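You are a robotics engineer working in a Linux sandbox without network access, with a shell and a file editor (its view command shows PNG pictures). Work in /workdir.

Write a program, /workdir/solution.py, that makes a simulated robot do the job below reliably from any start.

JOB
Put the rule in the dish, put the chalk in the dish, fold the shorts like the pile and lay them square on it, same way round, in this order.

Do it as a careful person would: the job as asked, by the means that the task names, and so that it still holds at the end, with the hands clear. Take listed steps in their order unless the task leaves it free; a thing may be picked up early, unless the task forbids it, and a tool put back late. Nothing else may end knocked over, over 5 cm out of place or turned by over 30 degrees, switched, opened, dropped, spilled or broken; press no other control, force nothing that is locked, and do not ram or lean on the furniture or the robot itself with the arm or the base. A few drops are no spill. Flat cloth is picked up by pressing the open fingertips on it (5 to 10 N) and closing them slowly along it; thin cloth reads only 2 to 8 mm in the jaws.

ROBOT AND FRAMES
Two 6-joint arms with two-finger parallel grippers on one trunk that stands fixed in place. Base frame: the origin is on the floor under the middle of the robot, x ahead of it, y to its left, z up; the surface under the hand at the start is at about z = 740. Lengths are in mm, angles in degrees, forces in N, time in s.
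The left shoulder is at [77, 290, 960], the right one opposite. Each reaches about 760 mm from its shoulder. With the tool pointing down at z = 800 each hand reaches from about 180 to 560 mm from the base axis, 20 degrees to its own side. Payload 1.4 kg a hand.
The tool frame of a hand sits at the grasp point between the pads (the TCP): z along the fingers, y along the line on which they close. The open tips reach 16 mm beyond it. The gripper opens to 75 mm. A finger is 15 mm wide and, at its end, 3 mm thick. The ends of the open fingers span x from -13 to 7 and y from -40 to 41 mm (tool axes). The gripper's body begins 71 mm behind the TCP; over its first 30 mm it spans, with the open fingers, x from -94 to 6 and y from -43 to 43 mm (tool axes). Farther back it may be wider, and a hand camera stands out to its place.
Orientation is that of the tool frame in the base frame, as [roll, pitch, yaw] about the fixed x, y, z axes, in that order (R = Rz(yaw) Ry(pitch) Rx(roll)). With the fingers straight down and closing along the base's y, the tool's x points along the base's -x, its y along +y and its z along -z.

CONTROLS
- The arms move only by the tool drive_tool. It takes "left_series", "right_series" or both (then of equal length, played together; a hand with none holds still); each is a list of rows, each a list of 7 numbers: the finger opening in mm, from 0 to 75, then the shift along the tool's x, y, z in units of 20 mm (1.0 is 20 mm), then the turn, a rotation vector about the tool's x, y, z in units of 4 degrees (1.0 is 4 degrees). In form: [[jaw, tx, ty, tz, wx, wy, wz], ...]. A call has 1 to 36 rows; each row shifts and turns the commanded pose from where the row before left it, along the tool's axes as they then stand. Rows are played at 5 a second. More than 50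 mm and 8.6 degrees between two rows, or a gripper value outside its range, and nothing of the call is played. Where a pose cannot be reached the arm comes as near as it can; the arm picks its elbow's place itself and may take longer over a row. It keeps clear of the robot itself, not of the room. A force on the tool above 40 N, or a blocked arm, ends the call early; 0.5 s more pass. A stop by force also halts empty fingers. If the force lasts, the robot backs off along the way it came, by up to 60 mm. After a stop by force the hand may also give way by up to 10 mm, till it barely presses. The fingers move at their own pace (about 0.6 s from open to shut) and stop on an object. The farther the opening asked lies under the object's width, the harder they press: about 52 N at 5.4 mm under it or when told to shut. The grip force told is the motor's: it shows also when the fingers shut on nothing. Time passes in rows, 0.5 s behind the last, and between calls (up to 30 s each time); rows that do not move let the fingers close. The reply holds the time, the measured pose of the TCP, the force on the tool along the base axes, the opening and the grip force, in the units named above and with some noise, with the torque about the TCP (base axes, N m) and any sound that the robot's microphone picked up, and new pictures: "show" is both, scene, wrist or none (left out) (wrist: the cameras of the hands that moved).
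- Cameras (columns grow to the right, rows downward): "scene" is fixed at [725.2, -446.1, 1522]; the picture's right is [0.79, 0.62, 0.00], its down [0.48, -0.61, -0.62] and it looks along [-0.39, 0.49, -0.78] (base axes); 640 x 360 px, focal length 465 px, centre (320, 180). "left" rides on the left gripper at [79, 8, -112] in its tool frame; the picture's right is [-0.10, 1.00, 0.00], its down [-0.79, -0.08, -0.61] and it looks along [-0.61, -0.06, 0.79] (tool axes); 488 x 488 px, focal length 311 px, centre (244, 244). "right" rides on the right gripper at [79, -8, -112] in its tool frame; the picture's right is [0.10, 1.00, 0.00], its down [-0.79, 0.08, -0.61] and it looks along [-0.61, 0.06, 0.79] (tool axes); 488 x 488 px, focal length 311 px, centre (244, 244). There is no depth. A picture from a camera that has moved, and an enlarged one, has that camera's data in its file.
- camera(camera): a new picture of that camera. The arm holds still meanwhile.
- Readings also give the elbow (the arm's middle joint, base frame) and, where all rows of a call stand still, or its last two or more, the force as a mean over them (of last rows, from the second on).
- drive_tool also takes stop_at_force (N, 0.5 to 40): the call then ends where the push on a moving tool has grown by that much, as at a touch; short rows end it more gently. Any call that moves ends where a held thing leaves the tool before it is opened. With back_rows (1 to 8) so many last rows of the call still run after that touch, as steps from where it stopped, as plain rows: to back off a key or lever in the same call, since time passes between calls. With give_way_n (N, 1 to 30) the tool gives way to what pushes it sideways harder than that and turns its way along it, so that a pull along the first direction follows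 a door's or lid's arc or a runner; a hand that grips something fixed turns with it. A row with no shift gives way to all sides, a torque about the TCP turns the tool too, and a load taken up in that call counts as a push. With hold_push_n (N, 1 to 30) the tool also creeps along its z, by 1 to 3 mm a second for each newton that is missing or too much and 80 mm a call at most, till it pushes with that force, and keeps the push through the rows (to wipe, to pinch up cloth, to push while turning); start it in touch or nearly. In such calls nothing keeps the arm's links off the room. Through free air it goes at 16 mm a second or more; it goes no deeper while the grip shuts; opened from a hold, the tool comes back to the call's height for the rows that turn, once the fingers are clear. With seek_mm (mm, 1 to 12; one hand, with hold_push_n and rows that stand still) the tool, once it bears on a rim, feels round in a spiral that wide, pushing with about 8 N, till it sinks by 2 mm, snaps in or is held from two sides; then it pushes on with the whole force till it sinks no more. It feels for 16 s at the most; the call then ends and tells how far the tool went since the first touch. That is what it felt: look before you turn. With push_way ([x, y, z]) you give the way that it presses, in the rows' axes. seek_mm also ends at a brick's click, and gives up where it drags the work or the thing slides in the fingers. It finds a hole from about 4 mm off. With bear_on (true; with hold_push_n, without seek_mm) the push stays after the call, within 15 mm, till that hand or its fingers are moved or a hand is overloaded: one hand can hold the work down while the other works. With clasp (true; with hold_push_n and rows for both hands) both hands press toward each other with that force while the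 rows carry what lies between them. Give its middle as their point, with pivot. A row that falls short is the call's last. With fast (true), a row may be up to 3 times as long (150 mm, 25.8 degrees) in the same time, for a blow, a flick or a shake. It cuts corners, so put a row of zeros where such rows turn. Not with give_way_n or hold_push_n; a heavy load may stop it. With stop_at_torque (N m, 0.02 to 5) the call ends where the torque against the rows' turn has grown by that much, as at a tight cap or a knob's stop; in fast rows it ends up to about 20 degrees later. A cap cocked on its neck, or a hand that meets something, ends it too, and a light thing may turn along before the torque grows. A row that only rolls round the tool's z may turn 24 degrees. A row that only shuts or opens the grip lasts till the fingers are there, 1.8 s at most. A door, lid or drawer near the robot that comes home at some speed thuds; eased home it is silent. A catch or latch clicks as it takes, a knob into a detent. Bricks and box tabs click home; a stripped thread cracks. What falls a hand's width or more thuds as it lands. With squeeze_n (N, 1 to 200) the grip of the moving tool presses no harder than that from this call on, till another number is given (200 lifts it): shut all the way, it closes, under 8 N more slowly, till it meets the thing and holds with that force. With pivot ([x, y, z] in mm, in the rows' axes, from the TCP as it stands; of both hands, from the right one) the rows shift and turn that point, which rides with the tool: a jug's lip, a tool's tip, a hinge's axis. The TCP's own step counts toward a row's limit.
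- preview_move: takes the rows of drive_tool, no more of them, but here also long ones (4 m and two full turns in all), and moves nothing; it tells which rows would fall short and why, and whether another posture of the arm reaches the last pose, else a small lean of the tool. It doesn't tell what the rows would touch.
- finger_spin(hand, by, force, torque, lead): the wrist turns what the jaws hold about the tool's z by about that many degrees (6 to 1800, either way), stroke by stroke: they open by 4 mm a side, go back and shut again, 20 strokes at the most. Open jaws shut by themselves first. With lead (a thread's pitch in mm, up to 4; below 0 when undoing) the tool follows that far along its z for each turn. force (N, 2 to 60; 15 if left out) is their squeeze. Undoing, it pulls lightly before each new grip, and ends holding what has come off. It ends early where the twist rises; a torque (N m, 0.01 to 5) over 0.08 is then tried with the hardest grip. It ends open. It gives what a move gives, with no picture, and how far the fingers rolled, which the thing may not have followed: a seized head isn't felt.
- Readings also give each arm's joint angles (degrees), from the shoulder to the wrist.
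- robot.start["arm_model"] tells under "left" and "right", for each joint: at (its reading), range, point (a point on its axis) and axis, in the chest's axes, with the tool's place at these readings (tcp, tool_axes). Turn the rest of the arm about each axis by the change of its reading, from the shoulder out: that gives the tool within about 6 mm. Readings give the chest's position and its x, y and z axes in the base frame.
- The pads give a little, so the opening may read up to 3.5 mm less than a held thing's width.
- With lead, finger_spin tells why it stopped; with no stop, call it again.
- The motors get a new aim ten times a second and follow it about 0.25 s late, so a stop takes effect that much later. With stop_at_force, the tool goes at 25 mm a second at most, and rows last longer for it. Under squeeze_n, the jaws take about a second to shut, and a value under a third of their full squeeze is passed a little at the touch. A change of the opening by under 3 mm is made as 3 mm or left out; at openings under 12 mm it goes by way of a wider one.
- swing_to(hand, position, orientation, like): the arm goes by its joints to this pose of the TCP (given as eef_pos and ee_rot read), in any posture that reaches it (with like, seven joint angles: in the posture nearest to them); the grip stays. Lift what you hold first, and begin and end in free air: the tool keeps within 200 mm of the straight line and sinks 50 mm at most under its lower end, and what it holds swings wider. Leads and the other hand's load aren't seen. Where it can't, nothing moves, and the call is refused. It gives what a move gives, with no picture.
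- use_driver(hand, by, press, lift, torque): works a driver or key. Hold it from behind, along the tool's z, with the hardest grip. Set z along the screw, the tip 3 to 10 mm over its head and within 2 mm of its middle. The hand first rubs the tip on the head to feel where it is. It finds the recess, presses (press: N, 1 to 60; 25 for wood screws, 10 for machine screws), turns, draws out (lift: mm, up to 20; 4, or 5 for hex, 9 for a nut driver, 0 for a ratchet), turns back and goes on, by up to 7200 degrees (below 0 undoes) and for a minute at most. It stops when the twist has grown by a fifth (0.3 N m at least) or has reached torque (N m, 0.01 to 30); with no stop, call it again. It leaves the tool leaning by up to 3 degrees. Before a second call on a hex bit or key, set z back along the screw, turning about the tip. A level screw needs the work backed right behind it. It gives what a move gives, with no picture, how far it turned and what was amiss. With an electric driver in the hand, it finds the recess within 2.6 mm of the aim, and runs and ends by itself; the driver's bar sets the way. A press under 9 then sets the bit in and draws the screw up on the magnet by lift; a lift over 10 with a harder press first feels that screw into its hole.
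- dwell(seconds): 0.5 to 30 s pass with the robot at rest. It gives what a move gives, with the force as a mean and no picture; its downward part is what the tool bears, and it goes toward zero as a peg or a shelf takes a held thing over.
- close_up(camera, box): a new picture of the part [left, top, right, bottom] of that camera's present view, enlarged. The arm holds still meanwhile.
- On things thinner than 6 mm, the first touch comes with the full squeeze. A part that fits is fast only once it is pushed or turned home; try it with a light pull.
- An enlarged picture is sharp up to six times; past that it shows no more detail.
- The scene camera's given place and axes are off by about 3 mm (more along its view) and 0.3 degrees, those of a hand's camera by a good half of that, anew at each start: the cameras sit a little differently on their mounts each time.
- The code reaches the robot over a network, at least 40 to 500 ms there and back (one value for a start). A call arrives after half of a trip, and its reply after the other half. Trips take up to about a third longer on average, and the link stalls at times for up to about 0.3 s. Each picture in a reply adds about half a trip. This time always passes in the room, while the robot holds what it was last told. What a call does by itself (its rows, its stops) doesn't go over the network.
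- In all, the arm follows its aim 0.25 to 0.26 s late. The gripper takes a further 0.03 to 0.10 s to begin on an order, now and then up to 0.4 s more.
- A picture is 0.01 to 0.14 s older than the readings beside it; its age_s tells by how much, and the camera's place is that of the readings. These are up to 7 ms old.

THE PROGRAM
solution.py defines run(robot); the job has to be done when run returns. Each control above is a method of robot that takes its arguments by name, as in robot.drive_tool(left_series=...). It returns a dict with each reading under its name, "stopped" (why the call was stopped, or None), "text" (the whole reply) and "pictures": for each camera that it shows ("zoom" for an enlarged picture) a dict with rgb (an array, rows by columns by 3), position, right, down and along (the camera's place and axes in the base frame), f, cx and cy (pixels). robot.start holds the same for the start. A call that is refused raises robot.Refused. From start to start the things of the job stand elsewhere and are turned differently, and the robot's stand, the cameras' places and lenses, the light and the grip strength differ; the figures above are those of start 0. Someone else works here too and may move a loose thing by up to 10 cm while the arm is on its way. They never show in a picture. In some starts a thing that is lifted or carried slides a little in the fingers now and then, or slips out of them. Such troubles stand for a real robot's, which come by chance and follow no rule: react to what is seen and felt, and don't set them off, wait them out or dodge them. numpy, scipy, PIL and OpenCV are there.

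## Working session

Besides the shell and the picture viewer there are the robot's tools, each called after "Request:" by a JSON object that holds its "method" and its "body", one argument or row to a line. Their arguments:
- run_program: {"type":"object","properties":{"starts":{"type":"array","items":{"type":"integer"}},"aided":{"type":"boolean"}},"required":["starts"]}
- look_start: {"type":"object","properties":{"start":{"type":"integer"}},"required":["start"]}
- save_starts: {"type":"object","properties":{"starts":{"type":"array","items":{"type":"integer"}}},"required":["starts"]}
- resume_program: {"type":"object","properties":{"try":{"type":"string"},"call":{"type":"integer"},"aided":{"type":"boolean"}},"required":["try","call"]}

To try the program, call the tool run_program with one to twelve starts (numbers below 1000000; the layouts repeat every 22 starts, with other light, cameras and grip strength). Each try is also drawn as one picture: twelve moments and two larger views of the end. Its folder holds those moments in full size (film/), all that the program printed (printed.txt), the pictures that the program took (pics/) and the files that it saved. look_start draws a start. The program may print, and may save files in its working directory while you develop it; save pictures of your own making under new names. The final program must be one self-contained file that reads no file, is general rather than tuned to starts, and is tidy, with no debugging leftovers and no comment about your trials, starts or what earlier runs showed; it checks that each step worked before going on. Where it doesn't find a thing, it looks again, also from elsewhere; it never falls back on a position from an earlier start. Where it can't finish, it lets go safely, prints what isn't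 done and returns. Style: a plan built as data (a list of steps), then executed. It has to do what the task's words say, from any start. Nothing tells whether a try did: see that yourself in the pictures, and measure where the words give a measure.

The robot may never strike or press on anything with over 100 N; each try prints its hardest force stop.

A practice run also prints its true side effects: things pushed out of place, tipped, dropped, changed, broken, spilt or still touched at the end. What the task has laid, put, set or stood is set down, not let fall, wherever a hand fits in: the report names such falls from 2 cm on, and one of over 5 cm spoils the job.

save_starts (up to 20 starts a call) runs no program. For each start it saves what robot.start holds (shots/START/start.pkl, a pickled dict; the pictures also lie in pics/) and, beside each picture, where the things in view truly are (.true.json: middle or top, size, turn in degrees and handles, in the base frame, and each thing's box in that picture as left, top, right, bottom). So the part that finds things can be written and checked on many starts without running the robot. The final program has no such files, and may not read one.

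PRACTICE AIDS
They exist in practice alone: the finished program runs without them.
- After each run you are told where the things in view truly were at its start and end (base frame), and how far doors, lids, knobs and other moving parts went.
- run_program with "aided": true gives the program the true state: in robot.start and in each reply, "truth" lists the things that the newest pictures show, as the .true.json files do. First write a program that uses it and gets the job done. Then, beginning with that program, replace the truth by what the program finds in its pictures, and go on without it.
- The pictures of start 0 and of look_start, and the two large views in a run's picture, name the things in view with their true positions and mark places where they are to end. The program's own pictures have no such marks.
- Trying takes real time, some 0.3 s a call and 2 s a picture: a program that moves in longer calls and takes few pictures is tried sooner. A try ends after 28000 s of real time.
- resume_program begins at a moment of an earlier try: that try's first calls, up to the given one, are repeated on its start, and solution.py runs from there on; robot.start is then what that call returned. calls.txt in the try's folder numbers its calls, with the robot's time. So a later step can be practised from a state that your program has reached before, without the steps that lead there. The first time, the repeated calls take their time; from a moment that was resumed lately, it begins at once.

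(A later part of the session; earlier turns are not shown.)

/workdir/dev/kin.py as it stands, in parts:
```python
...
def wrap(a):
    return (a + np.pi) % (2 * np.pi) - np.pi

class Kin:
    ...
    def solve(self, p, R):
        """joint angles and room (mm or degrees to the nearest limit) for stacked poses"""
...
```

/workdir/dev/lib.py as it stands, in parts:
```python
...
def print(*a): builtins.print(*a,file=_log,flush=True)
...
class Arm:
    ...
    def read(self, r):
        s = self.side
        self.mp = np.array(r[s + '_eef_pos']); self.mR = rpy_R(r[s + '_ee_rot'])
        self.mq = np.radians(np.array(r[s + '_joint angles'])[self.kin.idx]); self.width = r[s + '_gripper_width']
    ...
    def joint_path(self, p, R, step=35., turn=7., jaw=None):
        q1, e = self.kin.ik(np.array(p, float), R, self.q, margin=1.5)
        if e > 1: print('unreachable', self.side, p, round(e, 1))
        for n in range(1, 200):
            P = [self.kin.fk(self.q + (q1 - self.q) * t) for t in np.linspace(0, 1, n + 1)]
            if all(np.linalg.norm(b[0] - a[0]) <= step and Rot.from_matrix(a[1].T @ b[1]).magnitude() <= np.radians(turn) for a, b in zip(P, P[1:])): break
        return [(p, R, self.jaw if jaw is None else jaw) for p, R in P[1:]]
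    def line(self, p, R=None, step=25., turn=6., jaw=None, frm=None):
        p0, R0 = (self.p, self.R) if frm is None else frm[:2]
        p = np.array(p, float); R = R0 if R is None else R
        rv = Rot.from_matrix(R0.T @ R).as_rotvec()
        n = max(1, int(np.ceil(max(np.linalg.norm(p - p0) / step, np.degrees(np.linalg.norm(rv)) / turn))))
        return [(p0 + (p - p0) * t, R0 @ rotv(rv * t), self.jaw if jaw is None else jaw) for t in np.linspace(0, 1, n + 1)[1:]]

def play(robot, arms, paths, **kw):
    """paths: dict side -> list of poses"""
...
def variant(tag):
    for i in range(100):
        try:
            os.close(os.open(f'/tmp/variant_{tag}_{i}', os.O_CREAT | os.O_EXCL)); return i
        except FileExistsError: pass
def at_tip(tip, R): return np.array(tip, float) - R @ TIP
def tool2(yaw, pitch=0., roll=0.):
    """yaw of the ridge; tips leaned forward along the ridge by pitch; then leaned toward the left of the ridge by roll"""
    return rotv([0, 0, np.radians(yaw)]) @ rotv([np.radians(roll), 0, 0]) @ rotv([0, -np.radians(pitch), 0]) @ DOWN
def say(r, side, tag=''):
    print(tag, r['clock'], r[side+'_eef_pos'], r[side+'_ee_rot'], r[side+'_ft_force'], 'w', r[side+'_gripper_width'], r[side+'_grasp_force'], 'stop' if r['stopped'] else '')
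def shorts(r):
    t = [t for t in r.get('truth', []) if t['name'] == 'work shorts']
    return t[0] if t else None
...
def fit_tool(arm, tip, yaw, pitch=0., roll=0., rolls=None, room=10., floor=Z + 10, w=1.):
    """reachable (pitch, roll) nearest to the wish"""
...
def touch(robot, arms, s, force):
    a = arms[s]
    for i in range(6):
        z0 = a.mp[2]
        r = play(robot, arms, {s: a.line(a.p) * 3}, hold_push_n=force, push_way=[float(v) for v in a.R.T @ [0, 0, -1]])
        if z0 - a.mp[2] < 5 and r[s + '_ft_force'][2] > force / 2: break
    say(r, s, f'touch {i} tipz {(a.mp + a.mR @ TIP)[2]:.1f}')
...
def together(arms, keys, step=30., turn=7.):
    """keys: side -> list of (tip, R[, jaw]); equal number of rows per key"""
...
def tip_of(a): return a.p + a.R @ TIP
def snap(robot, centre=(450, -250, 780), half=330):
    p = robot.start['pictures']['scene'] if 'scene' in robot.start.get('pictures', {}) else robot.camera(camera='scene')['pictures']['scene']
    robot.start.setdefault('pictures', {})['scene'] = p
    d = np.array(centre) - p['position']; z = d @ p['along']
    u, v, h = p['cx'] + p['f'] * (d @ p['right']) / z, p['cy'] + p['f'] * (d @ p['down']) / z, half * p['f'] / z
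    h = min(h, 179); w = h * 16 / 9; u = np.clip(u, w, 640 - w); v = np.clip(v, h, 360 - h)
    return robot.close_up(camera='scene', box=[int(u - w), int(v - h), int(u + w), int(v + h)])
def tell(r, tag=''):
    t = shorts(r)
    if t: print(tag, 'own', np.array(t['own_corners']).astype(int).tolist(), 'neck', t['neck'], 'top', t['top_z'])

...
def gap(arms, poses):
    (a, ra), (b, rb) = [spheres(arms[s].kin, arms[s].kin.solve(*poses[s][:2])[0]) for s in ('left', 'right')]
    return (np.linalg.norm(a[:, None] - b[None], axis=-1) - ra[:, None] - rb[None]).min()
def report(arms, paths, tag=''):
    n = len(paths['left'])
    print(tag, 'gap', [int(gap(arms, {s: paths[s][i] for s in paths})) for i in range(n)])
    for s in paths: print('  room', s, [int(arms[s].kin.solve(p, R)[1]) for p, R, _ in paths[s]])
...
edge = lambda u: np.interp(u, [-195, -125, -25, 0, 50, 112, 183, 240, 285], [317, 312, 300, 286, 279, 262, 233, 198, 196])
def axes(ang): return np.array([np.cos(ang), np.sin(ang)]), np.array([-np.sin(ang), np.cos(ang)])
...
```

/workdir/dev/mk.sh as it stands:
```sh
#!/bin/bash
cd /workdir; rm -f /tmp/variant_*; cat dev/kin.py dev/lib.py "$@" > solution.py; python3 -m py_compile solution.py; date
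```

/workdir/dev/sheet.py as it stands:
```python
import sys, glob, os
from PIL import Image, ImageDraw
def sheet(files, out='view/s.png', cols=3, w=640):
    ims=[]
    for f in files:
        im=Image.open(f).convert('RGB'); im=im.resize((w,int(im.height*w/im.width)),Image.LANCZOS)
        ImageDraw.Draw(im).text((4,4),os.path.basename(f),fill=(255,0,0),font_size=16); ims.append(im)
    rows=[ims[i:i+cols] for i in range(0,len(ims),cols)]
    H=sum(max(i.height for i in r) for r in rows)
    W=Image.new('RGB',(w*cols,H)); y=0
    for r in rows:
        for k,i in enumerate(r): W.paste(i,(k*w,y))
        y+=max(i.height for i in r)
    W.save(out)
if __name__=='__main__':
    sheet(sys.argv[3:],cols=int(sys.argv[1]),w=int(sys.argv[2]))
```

View /workdir/view/s.png

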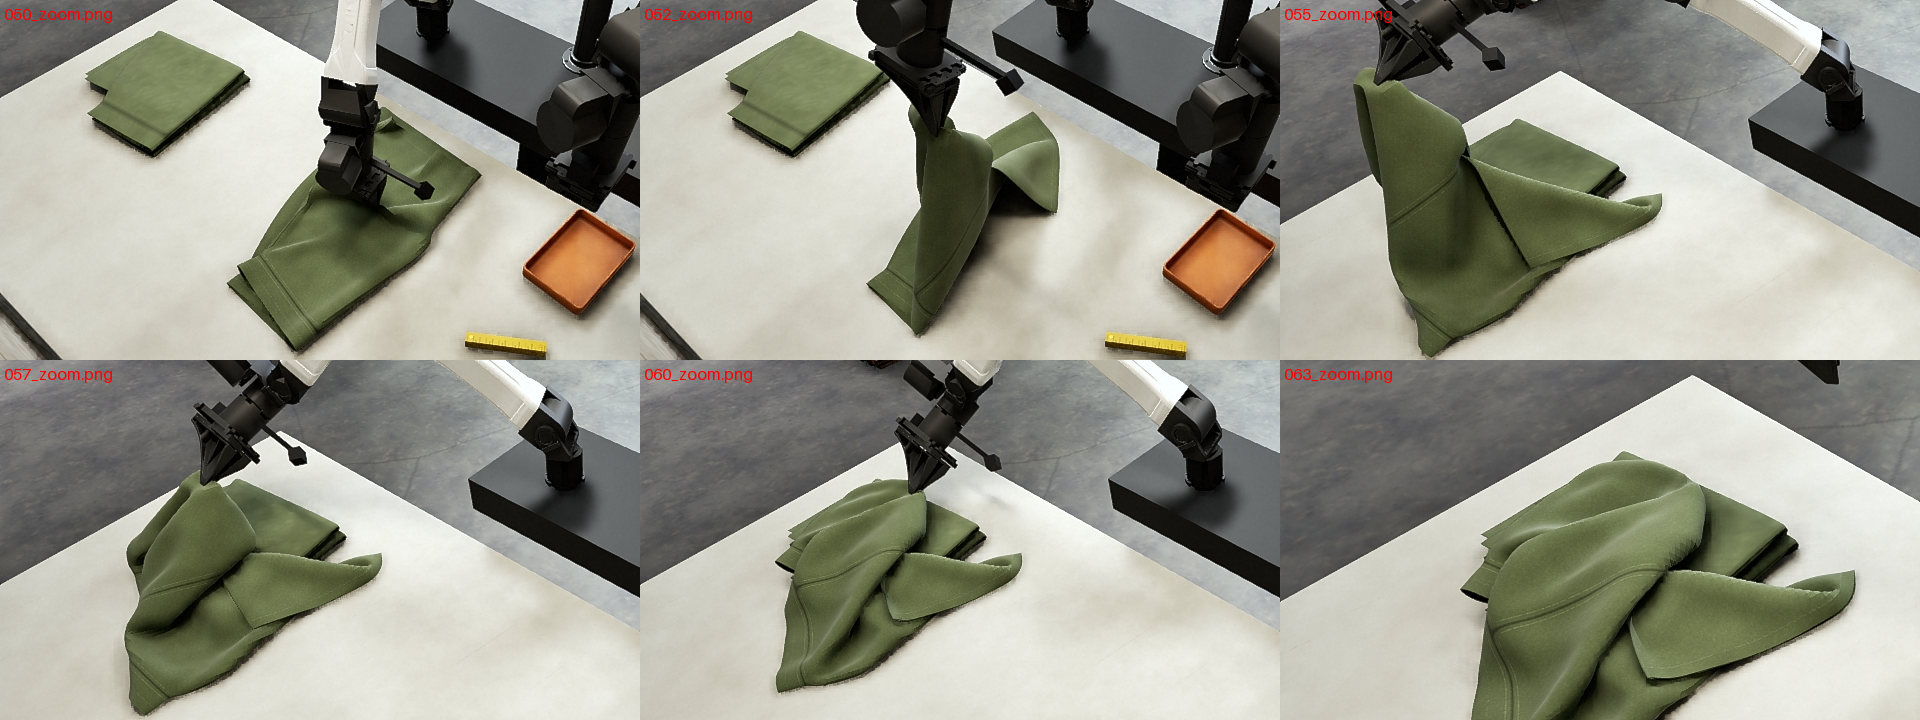

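```bash
cd /workdir; cat >> dev/lib.py <<'E'
def frame(robot):
    t = shorts(robot.start); hem, waist = np.array(t['own_corners'][1][:2]), np.array(t['own_corners'][2][:2])
    ang = np.arctan2(*(waist - hem)[::-1]) - np.arctan2(121, 480)
    U, V = axes(ang); return (hem + U * 195 + V * 317 + waist - U * 285 + V * 196) / 2, U, V, np.degrees(ang)
def down_way(a): return [float(v) for v in a.R.T @ [0, 0, -1]]
def pinch2(robot, arms, s, xy, Rt, force=10., squeeze=15., opening=75., n=8, top=Z + 6, shift=(0, 0)):
    a = arms[s]
    play(robot, arms, {s: a.joint_path(at_tip([*xy, top + 60], Rt), Rt, jaw=opening)})
    play(robot, arms, {s: a.line(at_tip([*xy, top + 12], Rt), Rt)})
    touch(robot, arms, s, force)
    js = list(np.linspace(opening, 14, n + 1)[1:]) if n else []
    path = [(a.p + np.r_[np.array(shift) * (1 - j / opening), 0] + a.R[:, 0] * .3 * (i % 2 - .5), a.R, j) for i, j in enumerate(js + [0.] * 6)]
    r = play(robot, arms, {s: path}, hold_push_n=force, push_way=down_way(a), squeeze_n=squeeze, show='wrist'); say(r, s, 'shut')
    return r
E
cat > dev/e10.py <<'E'
def body(robot, arms):
    L, R = arms['left'], arms['right']
    C, U, V, ang = frame(robot); k = variant('a'); print('variant', k)
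    play(robot, arms, {'right': R.joint_path([400, -300, 900], tool2(-60, 15))})
    if k == 0: pinch2(robot, arms, 'right', C + U * 12 - V * 235, tool2(-90, 10), 10., 15., n=0)
    if k == 1: pinch2(robot, arms, 'right', C + U * 12 - V * 235, tool2(-90, 10), 20., 20., n=8)
    if k == 2: pinch2(robot, arms, 'right', C + U * 12 - V * 268, tool2(-90, 0), 10., 15., n=8)
    if k == 3: pinch2(robot, arms, 'right', C + U * 12 - V * 262, tool2(-5, 0, 2), 10., 15., n=8)
    r = play(robot, arms, {'right': R.line(R.p + [0, 30, 120], step=15)}, show='wrist'); say(r, 'right'); tell(r); snap(robot, (430, -230, 800), 200)
E
dev/mk.sh dev/e10.py
```

```text
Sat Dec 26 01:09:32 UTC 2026
```

Request:
{"method": "resume_program", "body": {
  "try": "015_start46",
  "call": 28,
  "aided": true
}}

```text
start 46: the program ran to its end; ended at 71 s after 9 calls; force stops 0; side effects: crew shorts is still touched; picture: runs/019_start46/film.png
truly, at the start (base frame, mm): rule middle [495.0, 193.0, 751.0], turned -60.0 degrees; crew dish top [293.0, 205.0, 744.0], turned -95.0 degrees; chalk middle [626.0, 181.0, 751.0], turned 99.0 degrees; work shorts middle [468.0, -260.0, 743.0], its own corners (two of the hem, then the upper outer ends) [[259.0, 77.0, 746.0], [203.0, -555.0, 746.0], [691.0, -479.0, 747.0], [725.0, -87.0, 751.0]], the middle of its top edge [709.0, -281.0, 742.0], 100% lying open; dish middle [293.0, 205.0, 754.0], turned -95.0 degrees
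truly, at the end (base frame, mm): rule middle [495.0, 193.0, 751.0], turned -60.0 degrees; crew dish top [293.0, 205.0, 744.0], turned -95.0 degrees; chalk middle [626.0, 181.0, 751.0], turned 99.0 degrees; work shorts middle [455.0, -167.0, 769.0], its own corners (two of the hem, then the upper outer ends) [[340.0, -306.0, 774.0], [359.0, -344.0, 742.0], [636.0, -285.0, 745.0], [616.0, -277.0, 762.0]], the middle of its top edge [688.0, -100.0, 753.0], 40% lying open; dish middle [293.0, 205.0, 754.0], turned -95.0 degrees
```

Request:
{"method": "resume_program", "body": {
  "try": "015_start46",
  "call": 28,
  "aided": true
}}

```text
start 46: the program ran to its end; ended at 70 s after 8 calls; force stops 0; side effects: crew shorts is still touched; picture: runs/020_start46/film.png
truly, at the start (base frame, mm): rule middle [495.0, 193.0, 751.0], turned -60.0 degrees; crew dish top [293.0, 205.0, 744.0], turned -95.0 degrees; chalk middle [626.0, 181.0, 751.0], turned 99.0 degrees; work shorts middle [468.0, -260.0, 743.0], its own corners (two of the hem, then the upper outer ends) [[259.0, 77.0, 746.0], [203.0, -555.0, 746.0], [691.0, -479.0, 747.0], [725.0, -87.0, 751.0]], the middle of its top edge [709.0, -281.0, 742.0], 100% lying open; dish middle [293.0, 205.0, 754.0], turned -95.0 degrees
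truly, at the end (base frame, mm): rule middle [495.0, 193.0, 751.0], turned -60.0 degrees; crew dish top [293.0, 205.0, 744.0], turned -95.0 degrees; chalk middle [626.0, 181.0, 751.0], turned 99.0 degrees; work shorts middle [456.0, -164.0, 768.0], its own corners (two of the hem, then the upper outer ends) [[345.0, -308.0, 773.0], [362.0, -344.0, 742.0], [633.0, -284.0, 745.0], [613.0, -274.0, 762.0]], the middle of its top edge [689.0, -99.0, 753.0], 40% lying open; dish middle [293.0, 205.0, 754.0], turned -95.0 degrees
```

Request:
{"method": "resume_program", "body": {
  "try": "015_start46",
  "call": 28,
  "aided": true
}}

```text
start 46: the program ran to its end; ended at 77 s after 9 calls; force stops 0; side effects: crew shorts is still touched; picture: runs/021_start46/film.png
truly, at the start (base frame, mm): rule middle [495.0, 193.0, 751.0], turned -60.0 degrees; crew dish top [293.0, 205.0, 744.0], turned -95.0 degrees; chalk middle [626.0, 181.0, 751.0], turned 99.0 degrees; work shorts middle [468.0, -260.0, 743.0], its own corners (two of the hem, then the upper outer ends) [[259.0, 77.0, 746.0], [203.0, -555.0, 746.0], [691.0, -479.0, 747.0], [725.0, -87.0, 751.0]], the middle of its top edge [709.0, -281.0, 742.0], 100% lying open; dish middle [293.0, 205.0, 754.0], turned -95.0 degrees
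truly, at the end (base frame, mm): rule middle [495.0, 193.0, 751.0], turned -60.0 degrees; crew dish top [293.0, 205.0, 744.0], turned -95.0 degrees; chalk middle [626.0, 181.0, 751.0], turned 99.0 degrees; work shorts middle [456.0, -170.0, 767.0], its own corners (two of the hem, then the upper outer ends) [[326.0, -311.0, 774.0], [345.0, -351.0, 744.0], [645.0, -286.0, 745.0], [625.0, -277.0, 762.0]], the middle of its top edge [692.0, -99.0, 753.0], 41% lying open; dish middle [293.0, 205.0, 754.0], turned -95.0 degrees
```

Request:
{"method": "resume_program", "body": {
  "try": "015_start46",
  "call": 28,
  "aided": true
}}

```text
start 46: the program ran to its end; ended at 73 s after 9 calls; force stops 0; side effects: crew shorts is still touched; picture: runs/022_start46/film.png
truly, at the start (base frame, mm): rule middle [495.0, 193.0, 751.0], turned -60.0 degrees; crew dish top [293.0, 205.0, 744.0], turned -95.0 degrees; chalk middle [626.0, 181.0, 751.0], turned 99.0 degrees; work shorts middle [468.0, -260.0, 743.0], its own corners (two of the hem, then the upper outer ends) [[259.0, 77.0, 746.0], [203.0, -555.0, 746.0], [691.0, -479.0, 747.0], [725.0, -87.0, 751.0]], the middle of its top edge [709.0, -281.0, 742.0], 100% lying open; dish middle [293.0, 205.0, 754.0], turned -95.0 degrees
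truly, at the end (base frame, mm): rule middle [495.0, 193.0, 751.0], turned -60.0 degrees; crew dish top [293.0, 205.0, 744.0], turned -95.0 degrees; chalk middle [626.0, 181.0, 751.0], turned 99.0 degrees; work shorts middle [456.0, -177.0, 768.0], its own corners (two of the hem, then the upper outer ends) [[305.0, -320.0, 768.0], [331.0, -344.0, 742.0], [669.0, -275.0, 746.0], [650.0, -268.0, 765.0]], the middle of its top edge [697.0, -86.0, 754.0], 41% lying open; dish middle [293.0, 205.0, 754.0], turned -95.0 degrees
```

```bash
cd /workdir; F=""; for d in runs/0{19,20,21,22}_start46; do cut -c1-170 $d/my.txt; F="$F $(ls $d/pics/*right.png | tail -2) $(ls $d/pics/*zoom.png | tail -1)"; done; python3 dev/sheet.py 6 330 $F
```

```text
variant 0
touch 2 tipz 743.4 61.4 [408.2, -252.0, 759.2] [-178.8, 9.8, 91.2] [-1.0, -1.7, 12.5] w 74.8 0.0 
shut 67.8 [416.7, -247.9, 758.7] [179.4, 8.4, 90.6] [2.7, 0.2, 12.6] w 15.2 11.2 
 70.7 [414.5, -218.8, 869.8] [-179.6, 9.2, 91.0] [0.3, 0.0, -4.2] w 13.6 9.6 
 own [[339, -306, 774], [359, -344, 742], [641, -282, 745], [621, -274, 762]] neck [691.0, -96.0, 753.0] top 882.0
variant 1
touch 1 tipz 742.3 60.0 [407.2, -252.8, 758.1] [-178.4, 9.9, 91.3] [-3.4, -3.4, 21.9] w 74.4 0.1 
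shut 67.0 [418.4, -245.0, 756.7] [179.1, 7.6, 90.5] [-0.5, -2.0, 21.9] w 9.6 21.7 
 69.7 [414.9, -217.1, 863.4] [-179.6, 9.4, 90.9] [0.6, -0.5, -3.7] w 8.8 18.9 
 own [[345, -308, 773], [362, -344, 742], [636, -282, 745], [616, -273, 762]] neck [691.0, -96.0, 753.0] top 880.0
variant 2
touch 2 tipz 738.9 61.4 [405.6, -286.5, 754.9] [-178.6, -0.9, 91.0] [-4.6, -0.8, 12.3] w 74.8 0.0 
shut 73.3 [407.5, -280.5, 754.2] [-179.3, -2.7, 90.9] [2.1, -2.0, 12.4] w 6.4 17.6 
 76.0 [409.4, -252.6, 864.7] [-179.6, -0.7, 91.0] [0.5, -0.6, -3.2] w 6.0 16.8 
 own [[325, -311, 774], [344, -351, 744], [647, -284, 745], [628, -276, 762]] neck [693.0, -97.0, 753.0] top 882.0
variant 3
touch 2 tipz 740.8 62.1 [406.8, -282.5, 756.8] [178.2, -1.2, 174.9] [-2.2, 0.1, 12.3] w 74.8 0.1 
shut 69.1 [405.5, -274.0, 756.9] [175.4, -2.0, 175.1] [1.9, -0.7, 11.7] w 7.2 17.8 
 71.8 [408.8, -245.3, 865.6] [176.9, -0.5, 176.0] [1.2, 0.3, -3.3] w 5.2 17.0 
 own [[304, -320, 768], [331, -344, 742], [672, -272, 747], [653, -265, 766]] neck [698.0, -83.0, 754.0] top 871.0
```

View /workdir/view/s.png

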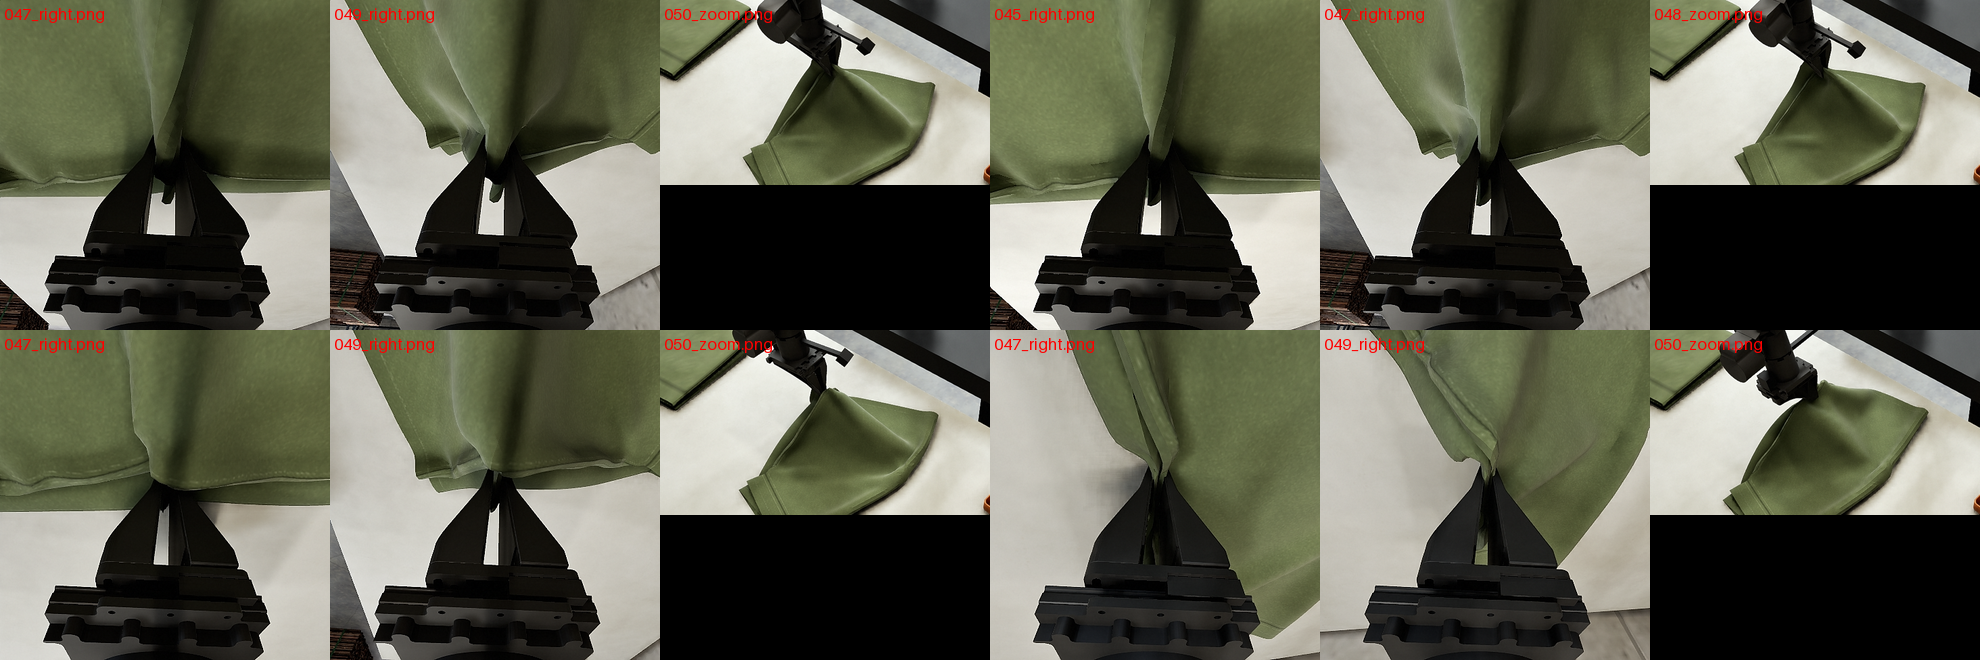

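```bash
cd /workdir; cat > dev/e11.py <<'E'
def body(robot, arms):
    L, R = arms['left'], arms['right']
    C, U, V, ang = frame(robot); k = variant('a'); print('variant', k)
    v = {'left': -48, 'right': -245}; Rt = tool2(-90, 22); u0 = 12
    play(robot, arms, {'right': R.joint_path([400, -350, 900], tool2(-70, 15))})
    xy = {s: C + U * u0 + V * v[s] for s in v}
    for h in (70, 18):
        path = {s: arms[s].joint_path(at_tip([*xy[s], Z + h], Rt), Rt, jaw=75.) for s in v}
        print('gap', gap(arms, {s: path[s][-1] for s in v}), [arms[s].kin.solve(*path[s][-1][:2])[1] for s in v])
        play(robot, arms, path)
    for s in v: touch(robot, arms, s, 12)
    js = list(np.linspace(75, 20, 5)[1:]) + [0.] * 6
    path = {s: [(a.p + a.R[:, 0] * .3 * (i % 2 - .5), a.R, j) for i, j in enumerate(js)] for s, a in arms.items()}
    r = play(robot, arms, path, hold_push_n=12, push_way=down_way(R), squeeze_n=20, show='wrist'); say(r, 'left', 'shut'); say(r, 'right', 'shut'); snap(robot, (480, -200, 800), 250)
    def keys(pts): return {s: [(tip, fit_tool(arms[s], tip, -90, 22, roll)[0]) for u, z, roll in pts for tip in [np.r_[C + U * u + V * v[s], Z + z]]] for s in v}
    path = together(arms, keys([(40, 60, 10), (120, 140, 40), (195, 210, 65)]), step=20); report(arms, path)
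    r = play(robot, arms, path, show='wrist'); tell(r); snap(robot, (480, -200, 800), 250)
    path = together(arms, keys([(195, 185, 65), (150, 150, 65), (100, 100, 60)]), step=15); report(arms, path)
    r = play(robot, arms, path, show='wrist'); tell(r); snap(robot, (480, -200, 800), 250)
    path = together(arms, keys([(30, 28, 55)]), step=15); report(arms, path)
    r = play(robot, arms, path, show='wrist'); tell(r); snap(robot, (480, -200, 800), 250); say(r, 'left'); say(r, 'right')
    r = play(robot, arms, {'left': L.line(L.p + [0, 0, 5], jaw=40.) * 3 + L.line(L.p - L.R[:, 2] * 70 + [0, 0, 15], jaw=40.)})
    r = play(robot, arms, {'left': L.joint_path([380, 100, 1000], tool2(-70, 10))}, show='wrist'); tell(r); snap(robot, (500, -200, 780), 200)
E
dev/mk.sh dev/e11.py
```

```text
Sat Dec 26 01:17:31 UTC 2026
```

Request:
{"method": "resume_program", "body": {
  "try": "015_start46",
  "call": 28,
  "aided": true
}}

```text
start 46: the program ran to its end; ended at 86 s after 18 calls; force stops 0; side effects: none; picture: runs/023_start46/film.png
truly, at the start (base frame, mm): rule middle [495.0, 193.0, 751.0], turned -60.0 degrees; crew dish top [293.0, 205.0, 744.0], turned -95.0 degrees; chalk middle [626.0, 181.0, 751.0], turned 99.0 degrees; work shorts middle [468.0, -260.0, 743.0], its own corners (two of the hem, then the upper outer ends) [[259.0, 77.0, 746.0], [203.0, -555.0, 746.0], [691.0, -479.0, 747.0], [725.0, -87.0, 751.0]], the middle of its top edge [709.0, -281.0, 742.0], 100% lying open; dish middle [293.0, 205.0, 754.0], turned -95.0 degrees
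truly, at the end (base frame, mm): rule middle [495.0, 193.0, 751.0], turned -60.0 degrees; crew dish top [293.0, 205.0, 744.0], turned -95.0 degrees; chalk middle [626.0, 181.0, 751.0], turned 99.0 degrees; work shorts middle [459.0, -159.0, 746.0], its own corners (two of the hem, then the upper outer ends) [[244.0, -282.0, 778.0], [215.0, -323.0, 743.0], [695.0, -238.0, 745.0], [672.0, -236.0, 761.0]], the middle of its top edge [703.0, -46.0, 754.0], 51% lying open; dish middle [293.0, 205.0, 754.0], turned -95.0 degrees
```

```bash
cd /workdir; d=runs/023_start46; cut -c1-170 $d/my.txt; tail -2 $d/calls.txt; python3 dev/sheet.py 3 640 $(ls $d/pics/*zoom.png | tail -5)
```

```text
variant 0
gap -25.219703562167084 [np.float64(31.126704898835442), np.float64(18.18789886892102)]
gap -25.216840639058205 [np.float64(39.874885794226486), np.float64(18.187898870521682)]
touch 1 tipz 748.0 61.7 [434.9, -62.4, 763.0] [-179.7, 20.8, 90.1] [-0.6, 0.4, 13.2] w 74.8 0.0 
touch 1 tipz 746.8 64.6 [407.2, -259.7, 761.7] [-178.5, 21.4, 91.2] [-3.1, -2.2, 12.8] w 74.8 0.0 
  ! ['stopped in row 2 (left hand): the held thing left the tool; the commanded pose is now the measured one']
shut 67.8 [439.5, -63.0, 764.2] [178.9, 21.1, 88.1] [-0.9, 2.8, 6.0] w 46.4 2.1 stop
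shut 67.8 [419.0, -258.9, 761.4] [178.5, 21.1, 88.1] [0.3, -1.4, 6.3] w 47.6 0.1 stop
 gap [-25, -26, -26, -26, -27, -28, -28, -29, -30, -30, -31, -31, -32, -32, -33]
  room left [43, 44, 44, 44, 47, 50, 54, 56, 59, 60, 58, 55, 52, 49, 46]
  room right [16, 17, 17, 18, 18, 19, 19, 20, 20, 21, 21, 22, 23, 24, 24]
 own [[251, -277, 778], [221, -319, 743], [695, -238, 745], [672, -236, 761]] neck [702.0, -46.0, 754.0] top 778.0
 gap [-33, -33, -33, -33, -33, -33, -33, -33, -32, -32, -32]
  room left [46, 46, 46, 46, 47, 47, 48, 49, 50, 51, 51]
  room right [24, 24, 24, 24, 24, 24, 23, 23, 23, 22, 22]
 own [[251, -277, 778], [221, -319, 743], [695, -238, 745], [672, -236, 761]] neck [702.0, -46.0, 754.0] top 778.0
 gap [-32, -32, -32, -32, -32, -32, -32]
  room left [52, 53, 55, 56, 57, 56, 55]
  room right [21, 21, 20, 20, 19, 19, 18]
 own [[248, -278, 777], [219, -319, 743], [695, -238, 745], [672, -236, 761]] neck [702.0, -46.0, 754.0] top 777.0
 79.3 [443.5, -67.4, 774.6] [124.9, 12.2, 71.4] [-0.1, -0.1, 2.8] w 0.0 15.7 
 79.3 [422.6, -264.3, 772.1] [125.1, 13.7, 73.0] [0.5, -0.5, 3.3] w 0.0 0.1 
 own [[244, -282, 778], [215, -323, 743], [695, -238, 745], [672, -236, 761]] neck [703.0, -46.0, 754.0] top 778.0
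45 85.5 s drive_tool
46 85.9 s close_up
```

View /workdir/view/s.png

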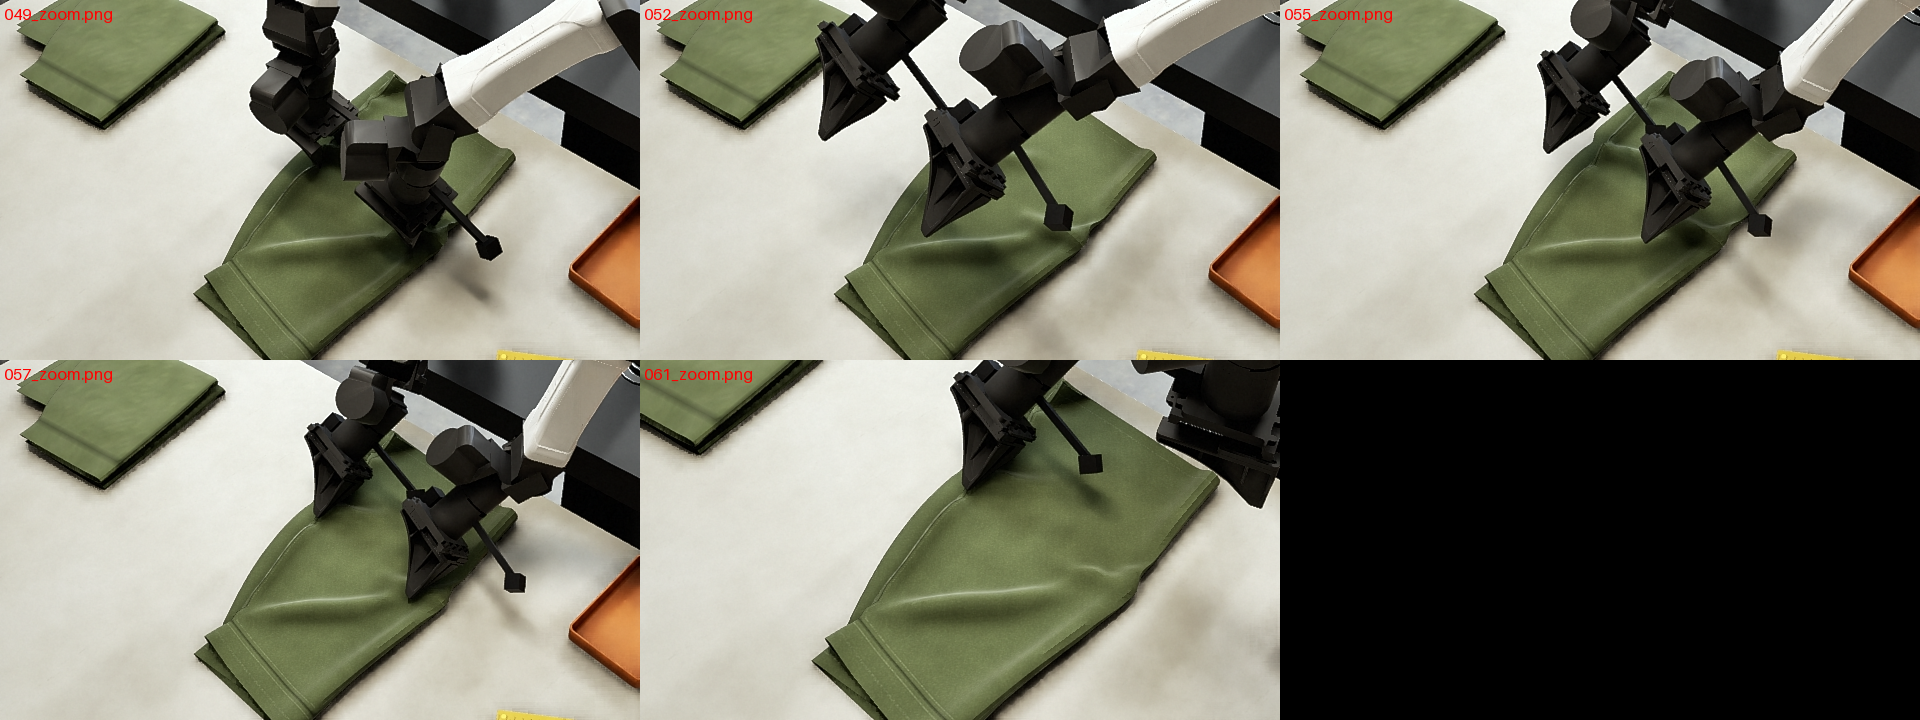

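```bash
cd /workdir; cat >> dev/lib.py <<'E'
def shut(robot, arms, s, force, squeeze, show='wrist'):
    a = arms[s]
    for i in range(3):
        r = play(robot, arms, {s: [(a.p, a.R, 0.)] * 4}, hold_push_n=force, push_way=down_way(a), squeeze_n=squeeze, show=show); say(r, s, 'shut')
        if not r['stopped']: break
    return r
E
python3 - <<'E'
s=open('/workdir/dev/e11.py').read()
s=s.replace("v = {'left': -48, 'right': -245}; Rt = tool2(-90, 22); u0 = 12","v = {'right': -250, 'left': -42}; pit = {'right': 12, 'left': 32}; Rt = {s: tool2(-92, pit[s]) for s in v}; u0 = 12")
s=s.replace("Z + h], Rt), Rt, jaw","Z + h], Rt[s]), Rt[s], jaw")
a=s.index("    for s in v: touch"); b=s.index("    def keys")
s=s[:a]+"    for s in v: touch(robot, arms, s, 12); shut(robot, arms, s, 12, 20)\n    snap(robot, (480, -200, 800), 250)\n"+s[b:]
s=s.replace("tip, -90, 22, roll","tip, -92, pit[s], roll")
open('/workdir/dev/e11.py','w').write(s)
E
dev/mk.sh dev/e11.py
```

```text
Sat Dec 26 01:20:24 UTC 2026
```

Request:
{"method": "resume_program", "body": {
  "try": "015_start46",
  "call": 28,
  "aided": true
}}

```text
start 46: the program ran to its end; ended at 98 s after 20 calls; force stops 0; side effects: crew shorts is still touched; picture: runs/024_start46/film.png
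truly, at the start (base frame, mm): rule middle [495.0, 193.0, 751.0], turned -60.0 degrees; crew dish top [293.0, 205.0, 744.0], turned -95.0 degrees; chalk middle [626.0, 181.0, 751.0], turned 99.0 degrees; work shorts middle [468.0, -260.0, 743.0], its own corners (two of the hem, then the upper outer ends) [[259.0, 77.0, 746.0], [203.0, -555.0, 746.0], [691.0, -479.0, 747.0], [725.0, -87.0, 751.0]], the middle of its top edge [709.0, -281.0, 742.0], 100% lying open; dish middle [293.0, 205.0, 754.0], turned -95.0 degrees
truly, at the end (base frame, mm): rule middle [495.0, 193.0, 751.0], turned -60.0 degrees; crew dish top [293.0, 205.0, 744.0], turned -95.0 degrees; chalk middle [626.0, 181.0, 751.0], turned 99.0 degrees; work shorts middle [530.0, -170.0, 753.0], its own corners (two of the hem, then the upper outer ends) [[566.0, -320.0, 741.0], [587.0, -356.0, 742.0], [675.0, -251.0, 744.0], [657.0, -242.0, 764.0]], the middle of its top edge [697.0, -58.0, 750.0], 30% lying open; dish middle [293.0, 205.0, 754.0], turned -95.0 degrees
```

```bash
cd /workdir; d=runs/024_start46; grep -v room $d/my.txt | cut -c1-170 ; tail -2 $d/calls.txt; python3 dev/sheet.py 3 640 $(ls $d/pics/*zoom.png | tail -5)
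```

```text
variant 0
gap 17.360313436184143 [np.float64(22.660064553064096), np.float64(49.0286974258425)]
gap 17.36034293882119 [np.float64(22.66006455418757), np.float64(57.486185734070155)]
touch 2 tipz 743.6 62.8 [407.6, -267.5, 759.3] [-178.6, 11.7, 89.2] [-2.8, -1.0, 15.1] w 74.8 0.0 
shut 69.7 [413.6, -263.3, 758.9] [180.0, 10.3, 88.7] [1.7, 0.5, 13.8] w 12.4 16.7 
touch 1 tipz 748.3 72.7 [439.7, -58.7, 761.8] [179.4, 32.3, 87.6] [-3.4, 3.7, 13.1] w 74.8 0.1 
shut 79.1 [445.2, -68.5, 761.6] [177.9, 35.2, 86.0] [2.3, 0.4, 13.6] w 9.6 22.2 
 gap [13, 14, 15, 17, 17, 17, 16, 16, 16, 16, 16, 16, 16, 16, 16]
 own [[555, -324, 787], [640, -344, 764], [673, -258, 744], [658, -252, 757]] neck [704.0, -67.0, 746.0] top 944.0
 gap [16, 16, 16, 16, 16, 16, 16, 16, 16, 16, 16]
 own [[551, -324, 742], [607, -358, 742], [673, -258, 744], [655, -250, 763]] neck [702.0, -67.0, 750.0] top 839.0
 gap [16, 16, 16, 16, 16, 16, 16]
 own [[564, -320, 741], [585, -355, 742], [674, -251, 745], [657, -242, 764]] neck [697.0, -58.0, 750.0] top 782.0
 90.9 [439.4, -55.2, 770.0] [124.0, 16.2, 60.3] [1.2, -2.6, 4.0] w 7.6 33.6 
 90.9 [419.2, -270.1, 768.6] [127.1, 8.1, 80.0] [1.0, 1.2, 3.3] w 8.8 15.7 
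 own [[566, -320, 741], [587, -356, 742], [675, -251, 744], [657, -242, 764]] neck [697.0, -58.0, 750.0] top 781.0
47 97.2 s drive_tool
48 97.7 s close_up
```

View /workdir/view/s.png

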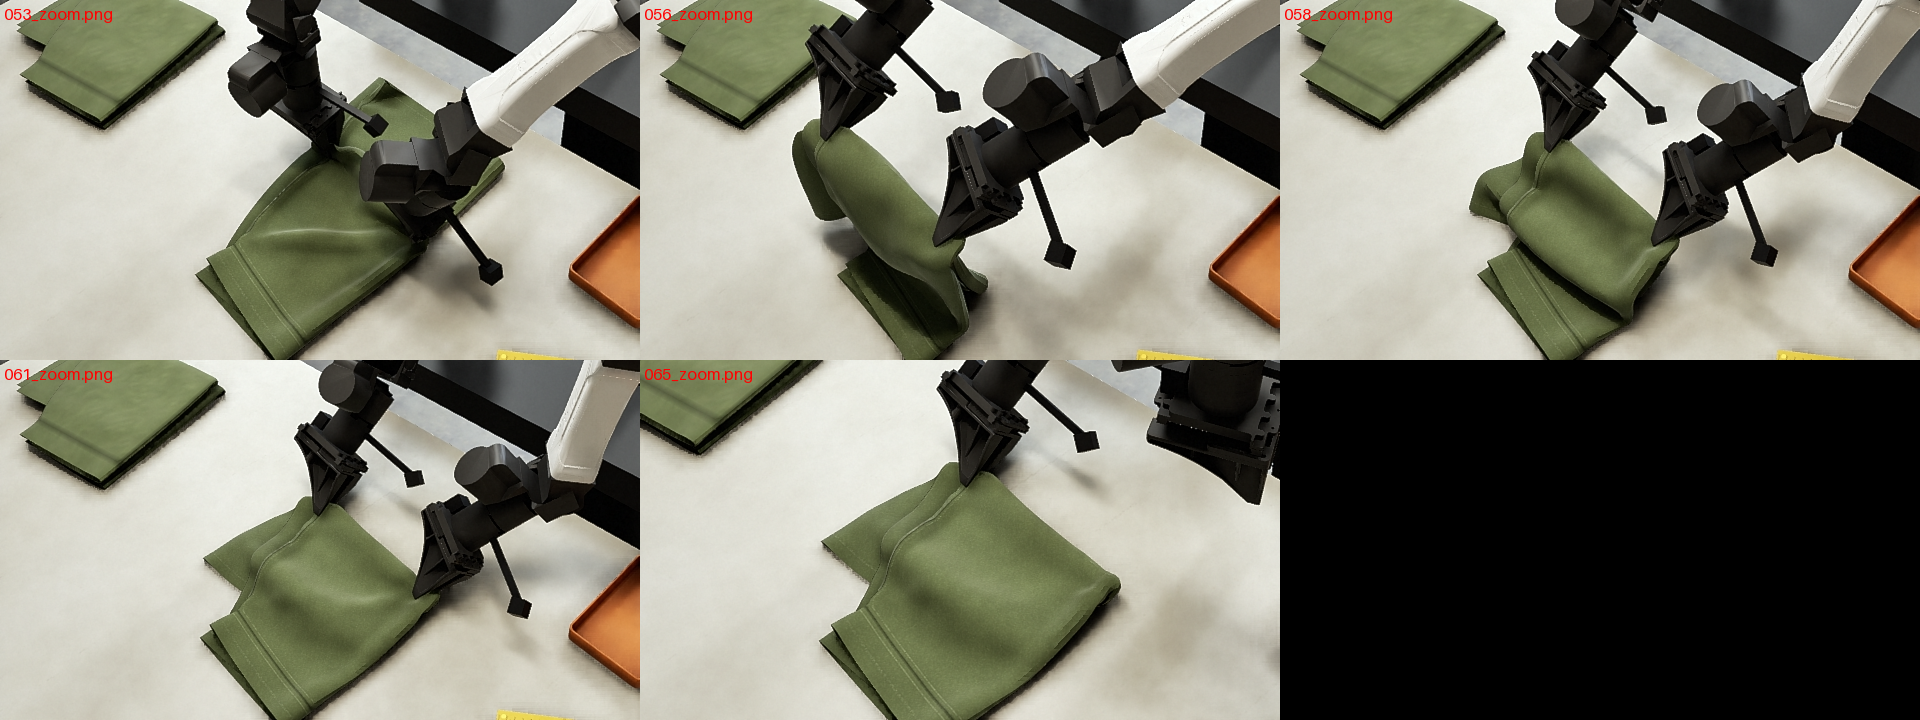

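```bash
cd /workdir; cat >> dev/lib.py <<'E'
from scipy.optimize import minimize, brentq
def turn_rates(vg=250., ug=49.):
    u, v = np.meshgrid(np.arange(-190, 285, 10.), np.arange(5, 320, 10.)); m = (v < edge(u)) & (v > -u * .25)
    P = np.c_[np.abs(u[m] - 12) + 12 - ug, vg - v[m]]; P = P[np.linalg.norm(P, axis=1) > 50]
    az = np.radians(np.arange(-180, 181, 5.)); w = []
    for a in az:
        def moment(o):
            vel = np.array([np.cos(a), np.sin(a)]) + o * np.c_[-P[:, 1], P[:, 0]]
            return ((P[:, 0] * vel[:, 1] - P[:, 1] * vel[:, 0]) / np.linalg.norm(vel, axis=1)).sum()
        w.append(brentq(moment, -.1, .1))
    c = P.mean(0)
    return az, np.array(w), np.arctan2(-c[1], -c[0])
def tow(path, th, model):
    az, w, axis = model; out = [th]; off = []
    for d in np.diff(path, axis=0):
        a = wrap(np.arctan2(d[1], d[0]) - th); off.append(wrap(a - axis))
        th = th + np.interp(a, az, w) * np.hypot(*d); out.append(th)
    return np.array(out), np.array(off)
def bezier(P, n=40):
    t = np.linspace(0, 1, n + 1)[:, None]
    return (1 - t) ** 3 * P[0] + 3 * t * (1 - t) ** 2 * P[1] + 3 * t * t * (1 - t) * P[2] + t ** 3 * P[3]
def plan_tow(K0, th0, K1, th1, model, base=(60, -300), reach=700.):
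    def cost(x):
        path = bezier([K0, x[:2], x[2:], K1]); th, off = tow(path, th0, model)
        return (np.degrees(th[-1] - th1) * 3) ** 2 + (np.degrees(off) ** 6).mean() ** (1 / 3) / 5 + (np.maximum(np.linalg.norm(path - base, axis=1) - reach, 0) ** 2).sum()
    x = minimize(cost, np.r_[K0 + (K1 - K0) / 3 + [50, 0], K0 + (K1 - K0) * .75 + [130, 0]], method='Nelder-Mead', options=dict(maxiter=500)).x
    path = bezier([K0, x[:2], x[2:], K1]); return (path, *tow(path, th0, model))
E
cat dev/kin.py dev/lib.py > /tmp/l.py; cat > dev/t6.py <<'E'
import sys,glob,pickle; sys.path.insert(0,'/tmp')
from l import *
import builtins; print=builtins.print
model=turn_rates(); print(np.degrees(model[2]), 1/np.abs(model[1]).max())
for s in range(22):
    L=pickle.load(open(glob.glob(f'runs/00[67]_start{s}/log.pkl')[0],'rb'))
    p=max([t for _,_,r in L for t in r.get('truth',[]) if t['name']=='folded shorts'],key=lambda t:t['centre'][2])
    a=np.radians(p['yaw']+90); PU,PV=axes(a); K1=np.array(p['centre'][:2])-PU*102-PV*92
    out=[]
    for K0,t0 in (((432,-272),-5),((480,-290),15)):
        path,th,off=plan_tow(np.array(K0,float),np.radians(t0),K1,a,model,reach=715)
        out.append(f"err {np.degrees(th[-1]-a):.1f} off {np.degrees(off).min():.0f}..{np.degrees(off).max():.0f} maxth {np.degrees(th.max()):.0f} maxr {np.linalg.norm(path-[60,-300],axis=1).max():.0f}")
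    print(s,p['centre'][:2],p['yaw']+90,K1.round(),*out)
E
python3 dev/t6.py
```

```text
-126.12726730538884 220.38993644190262
0 [391.0, -780.0] 4.0 [ 296. -879.] err 0.3 off -26..28 maxth 36 maxr 625 err 0.3 off -16..15 maxth 30 maxr 625
1 [454.0, -746.0] -4.0 [ 346. -831.] err 0.5 off -41..38 maxth 47 maxr 617 err 0.4 off -31..28 maxth 42 maxr 606
2 [474.0, -753.0] 7.0 [ 384. -857.] err 0.4 off -34..36 maxth 47 maxr 644 err 0.4 off -24..22 maxth 40 maxr 644
3 [414.0, -811.0] 6.0 [ 322. -913.] err 0.3 off -27..29 maxth 40 maxr 667 err 0.3 off -17..16 maxth 34 maxr 667
4 [429.0, -788.0] -5.0 [ 319. -871.] err 0.4 off -37..35 maxth 45 maxr 628 err 0.4 off -28..25 maxth 40 maxr 627
5 [495.0, -812.0] 8.0 [ 407. -917.] err 0.4 off -34..35 maxth 51 maxr 708 err 0.3 off -24..22 maxth 44 maxr 708
6 [446.0, -730.0] -5.0 [ 336. -813.] err 0.5 off -41..38 maxth 45 maxr 601 err 0.4 off -31..28 maxth 41 maxr 589
7 [457.0, -823.0] 3.0 [ 360. -920.] err 0.4 off -33..33 maxth 47 maxr 689 err 0.3 off -24..22 maxth 41 maxr 689
8 [456.0, -749.0] 1.0 [ 356. -843.] err 0.5 off -37..36 maxth 46 maxr 618 err 0.4 off -27..24 maxth 40 maxr 618
9 [497.0, -740.0] 6.0 [ 405. -842.] err 0.5 off -38..38 maxth 50 maxr 643 err 0.4 off -28..26 maxth 44 maxr 643
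10 [522.0, -779.0] 8.0 [ 434. -884.] err 0.4 off -38..38 maxth 54 maxr 694 err 0.4 off -28..26 maxth 48 maxr 694
11 [382.0, -818.0] 7.0 [ 292. -922.] err 0.3 off -23..26 maxth 36 maxr 664 err 0.2 off -13..12 maxth 29 maxr 664
12 [425.0, -818.0] -18.0 [ 300. -874.] err 0.5 off -45..42 maxth 49 maxr 667 err 0.4 off -37..32 maxth 45 maxr 656
13 [472.0, -729.0] -1.0 [ 368. -819.] err 0.5 off -41..39 maxth 48 maxr 617 err 0.5 off -31..28 maxth 43 maxr 606
14 [448.0, -824.0] -5.0 [ 338. -907.] err 0.4 off -38..36 maxth 48 maxr 668 err 0.3 off -29..26 maxth 43 maxr 668
15 [430.0, -796.0] 1.0 [ 330. -890.] err 0.4 off -33..32 maxth 43 maxr 648 err 0.3 off -23..21 maxth 38 maxr 648
16 [456.0, -772.0] -6.0 [ 345. -853.] err 0.5 off -42..39 maxth 48 maxr 639 err 0.4 off -32..29 maxth 44 maxr 627
17 [354.0, -804.0] -3.0 [ 247. -891.] err 0.3 off -27..26 maxth 34 maxr 620 err 0.3 off -18..16 maxth 30 maxr 620
18 [489.0, -597.0] -7.0 [ 377. -676.] err 0.9 off -54..54 maxth 49 maxr 580 err 0.8 off -45..40 maxth 45 maxr 566
19 [392.0, -803.0] 2.0 [ 293. -899.] err 0.3 off -28..28 maxth 38 maxr 642 err 0.3 off -18..16 maxth 32 maxr 642
20 [409.0, -797.0] 2.0 [ 310. -893.] err 0.4 off -30..30 maxth 40 maxr 643 err 0.3 off -20..18 maxth 34 maxr 643
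21 [460.0, -787.0] 5.0 [ 366. -888.] err 0.4 off -33..34 maxth 46 maxr 663 err 0.3 off -24..21 maxth 40 maxr 663
```

```bash
cd /workdir; cat > dev/e12.py <<'E'
def body(robot, arms):
    L, R = arms['left'], arms['right']; k = variant('a')
    pile = [t for t in robot.start['truth'] if t['name'] == 'folded shorts'][0]; P = np.array(pile['centre'][:2]); pa = np.radians(pile['yaw'] + 90); PU, PV = axes(pa)
    model = turn_rates(); K0 = tip_of(R)[:2]; K1 = P - PU * 100 - PV * 92
    path, th, off = plan_tow(K0, np.radians(-4), K1, pa, model); print(K0, K1, np.degrees(th[::5]).round())
    s = np.r_[0, np.cumsum(np.linalg.norm(np.diff(path, axis=0), axis=1))]
    into = 158 - (path - P) @ PV
    z = Z + np.interp(into, [-150, -30, 150, 260], [28, 62, 62, 56])
    poses = []
    for p, t, h in zip(path[1:], th[1:], z[1:]):
        Rt = fit_tool(R, [*p, h], np.degrees(t) - 88, 12, 55, floor=h + 10)[0]; poses.append((at_tip([*p, h], Rt), Rt, 0.))
    full = []
    for p, Rt, j in poses: full += R.line(p, Rt, frm=full[-1] if full else None, step=22)
    n = len(full)
    for i in range(5):
        r = play(robot, arms, {'right': full[n * i // 5:n * (i + 1) // 5]}); say(r, 'right'); tell(r); snap(robot, (*tip_of(R)[:2] + [50, 70], 780), 230)
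    r = play(robot, arms, {'right': R.line(R.p + [0, 0, 5], jaw=40.) * 3 + R.line(R.p - R.R[:, 2] * 70 + [0, 0, 15], jaw=40.)})
    r = play(robot, arms, {'right': R.joint_path([330, -620, 1020], tool2(-60, 10))}, show='both'); tell(r, 'end'); snap(robot, (470, -750, 780), 200)
E
dev/mk.sh dev/e12.py
```

```text
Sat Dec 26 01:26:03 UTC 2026
```

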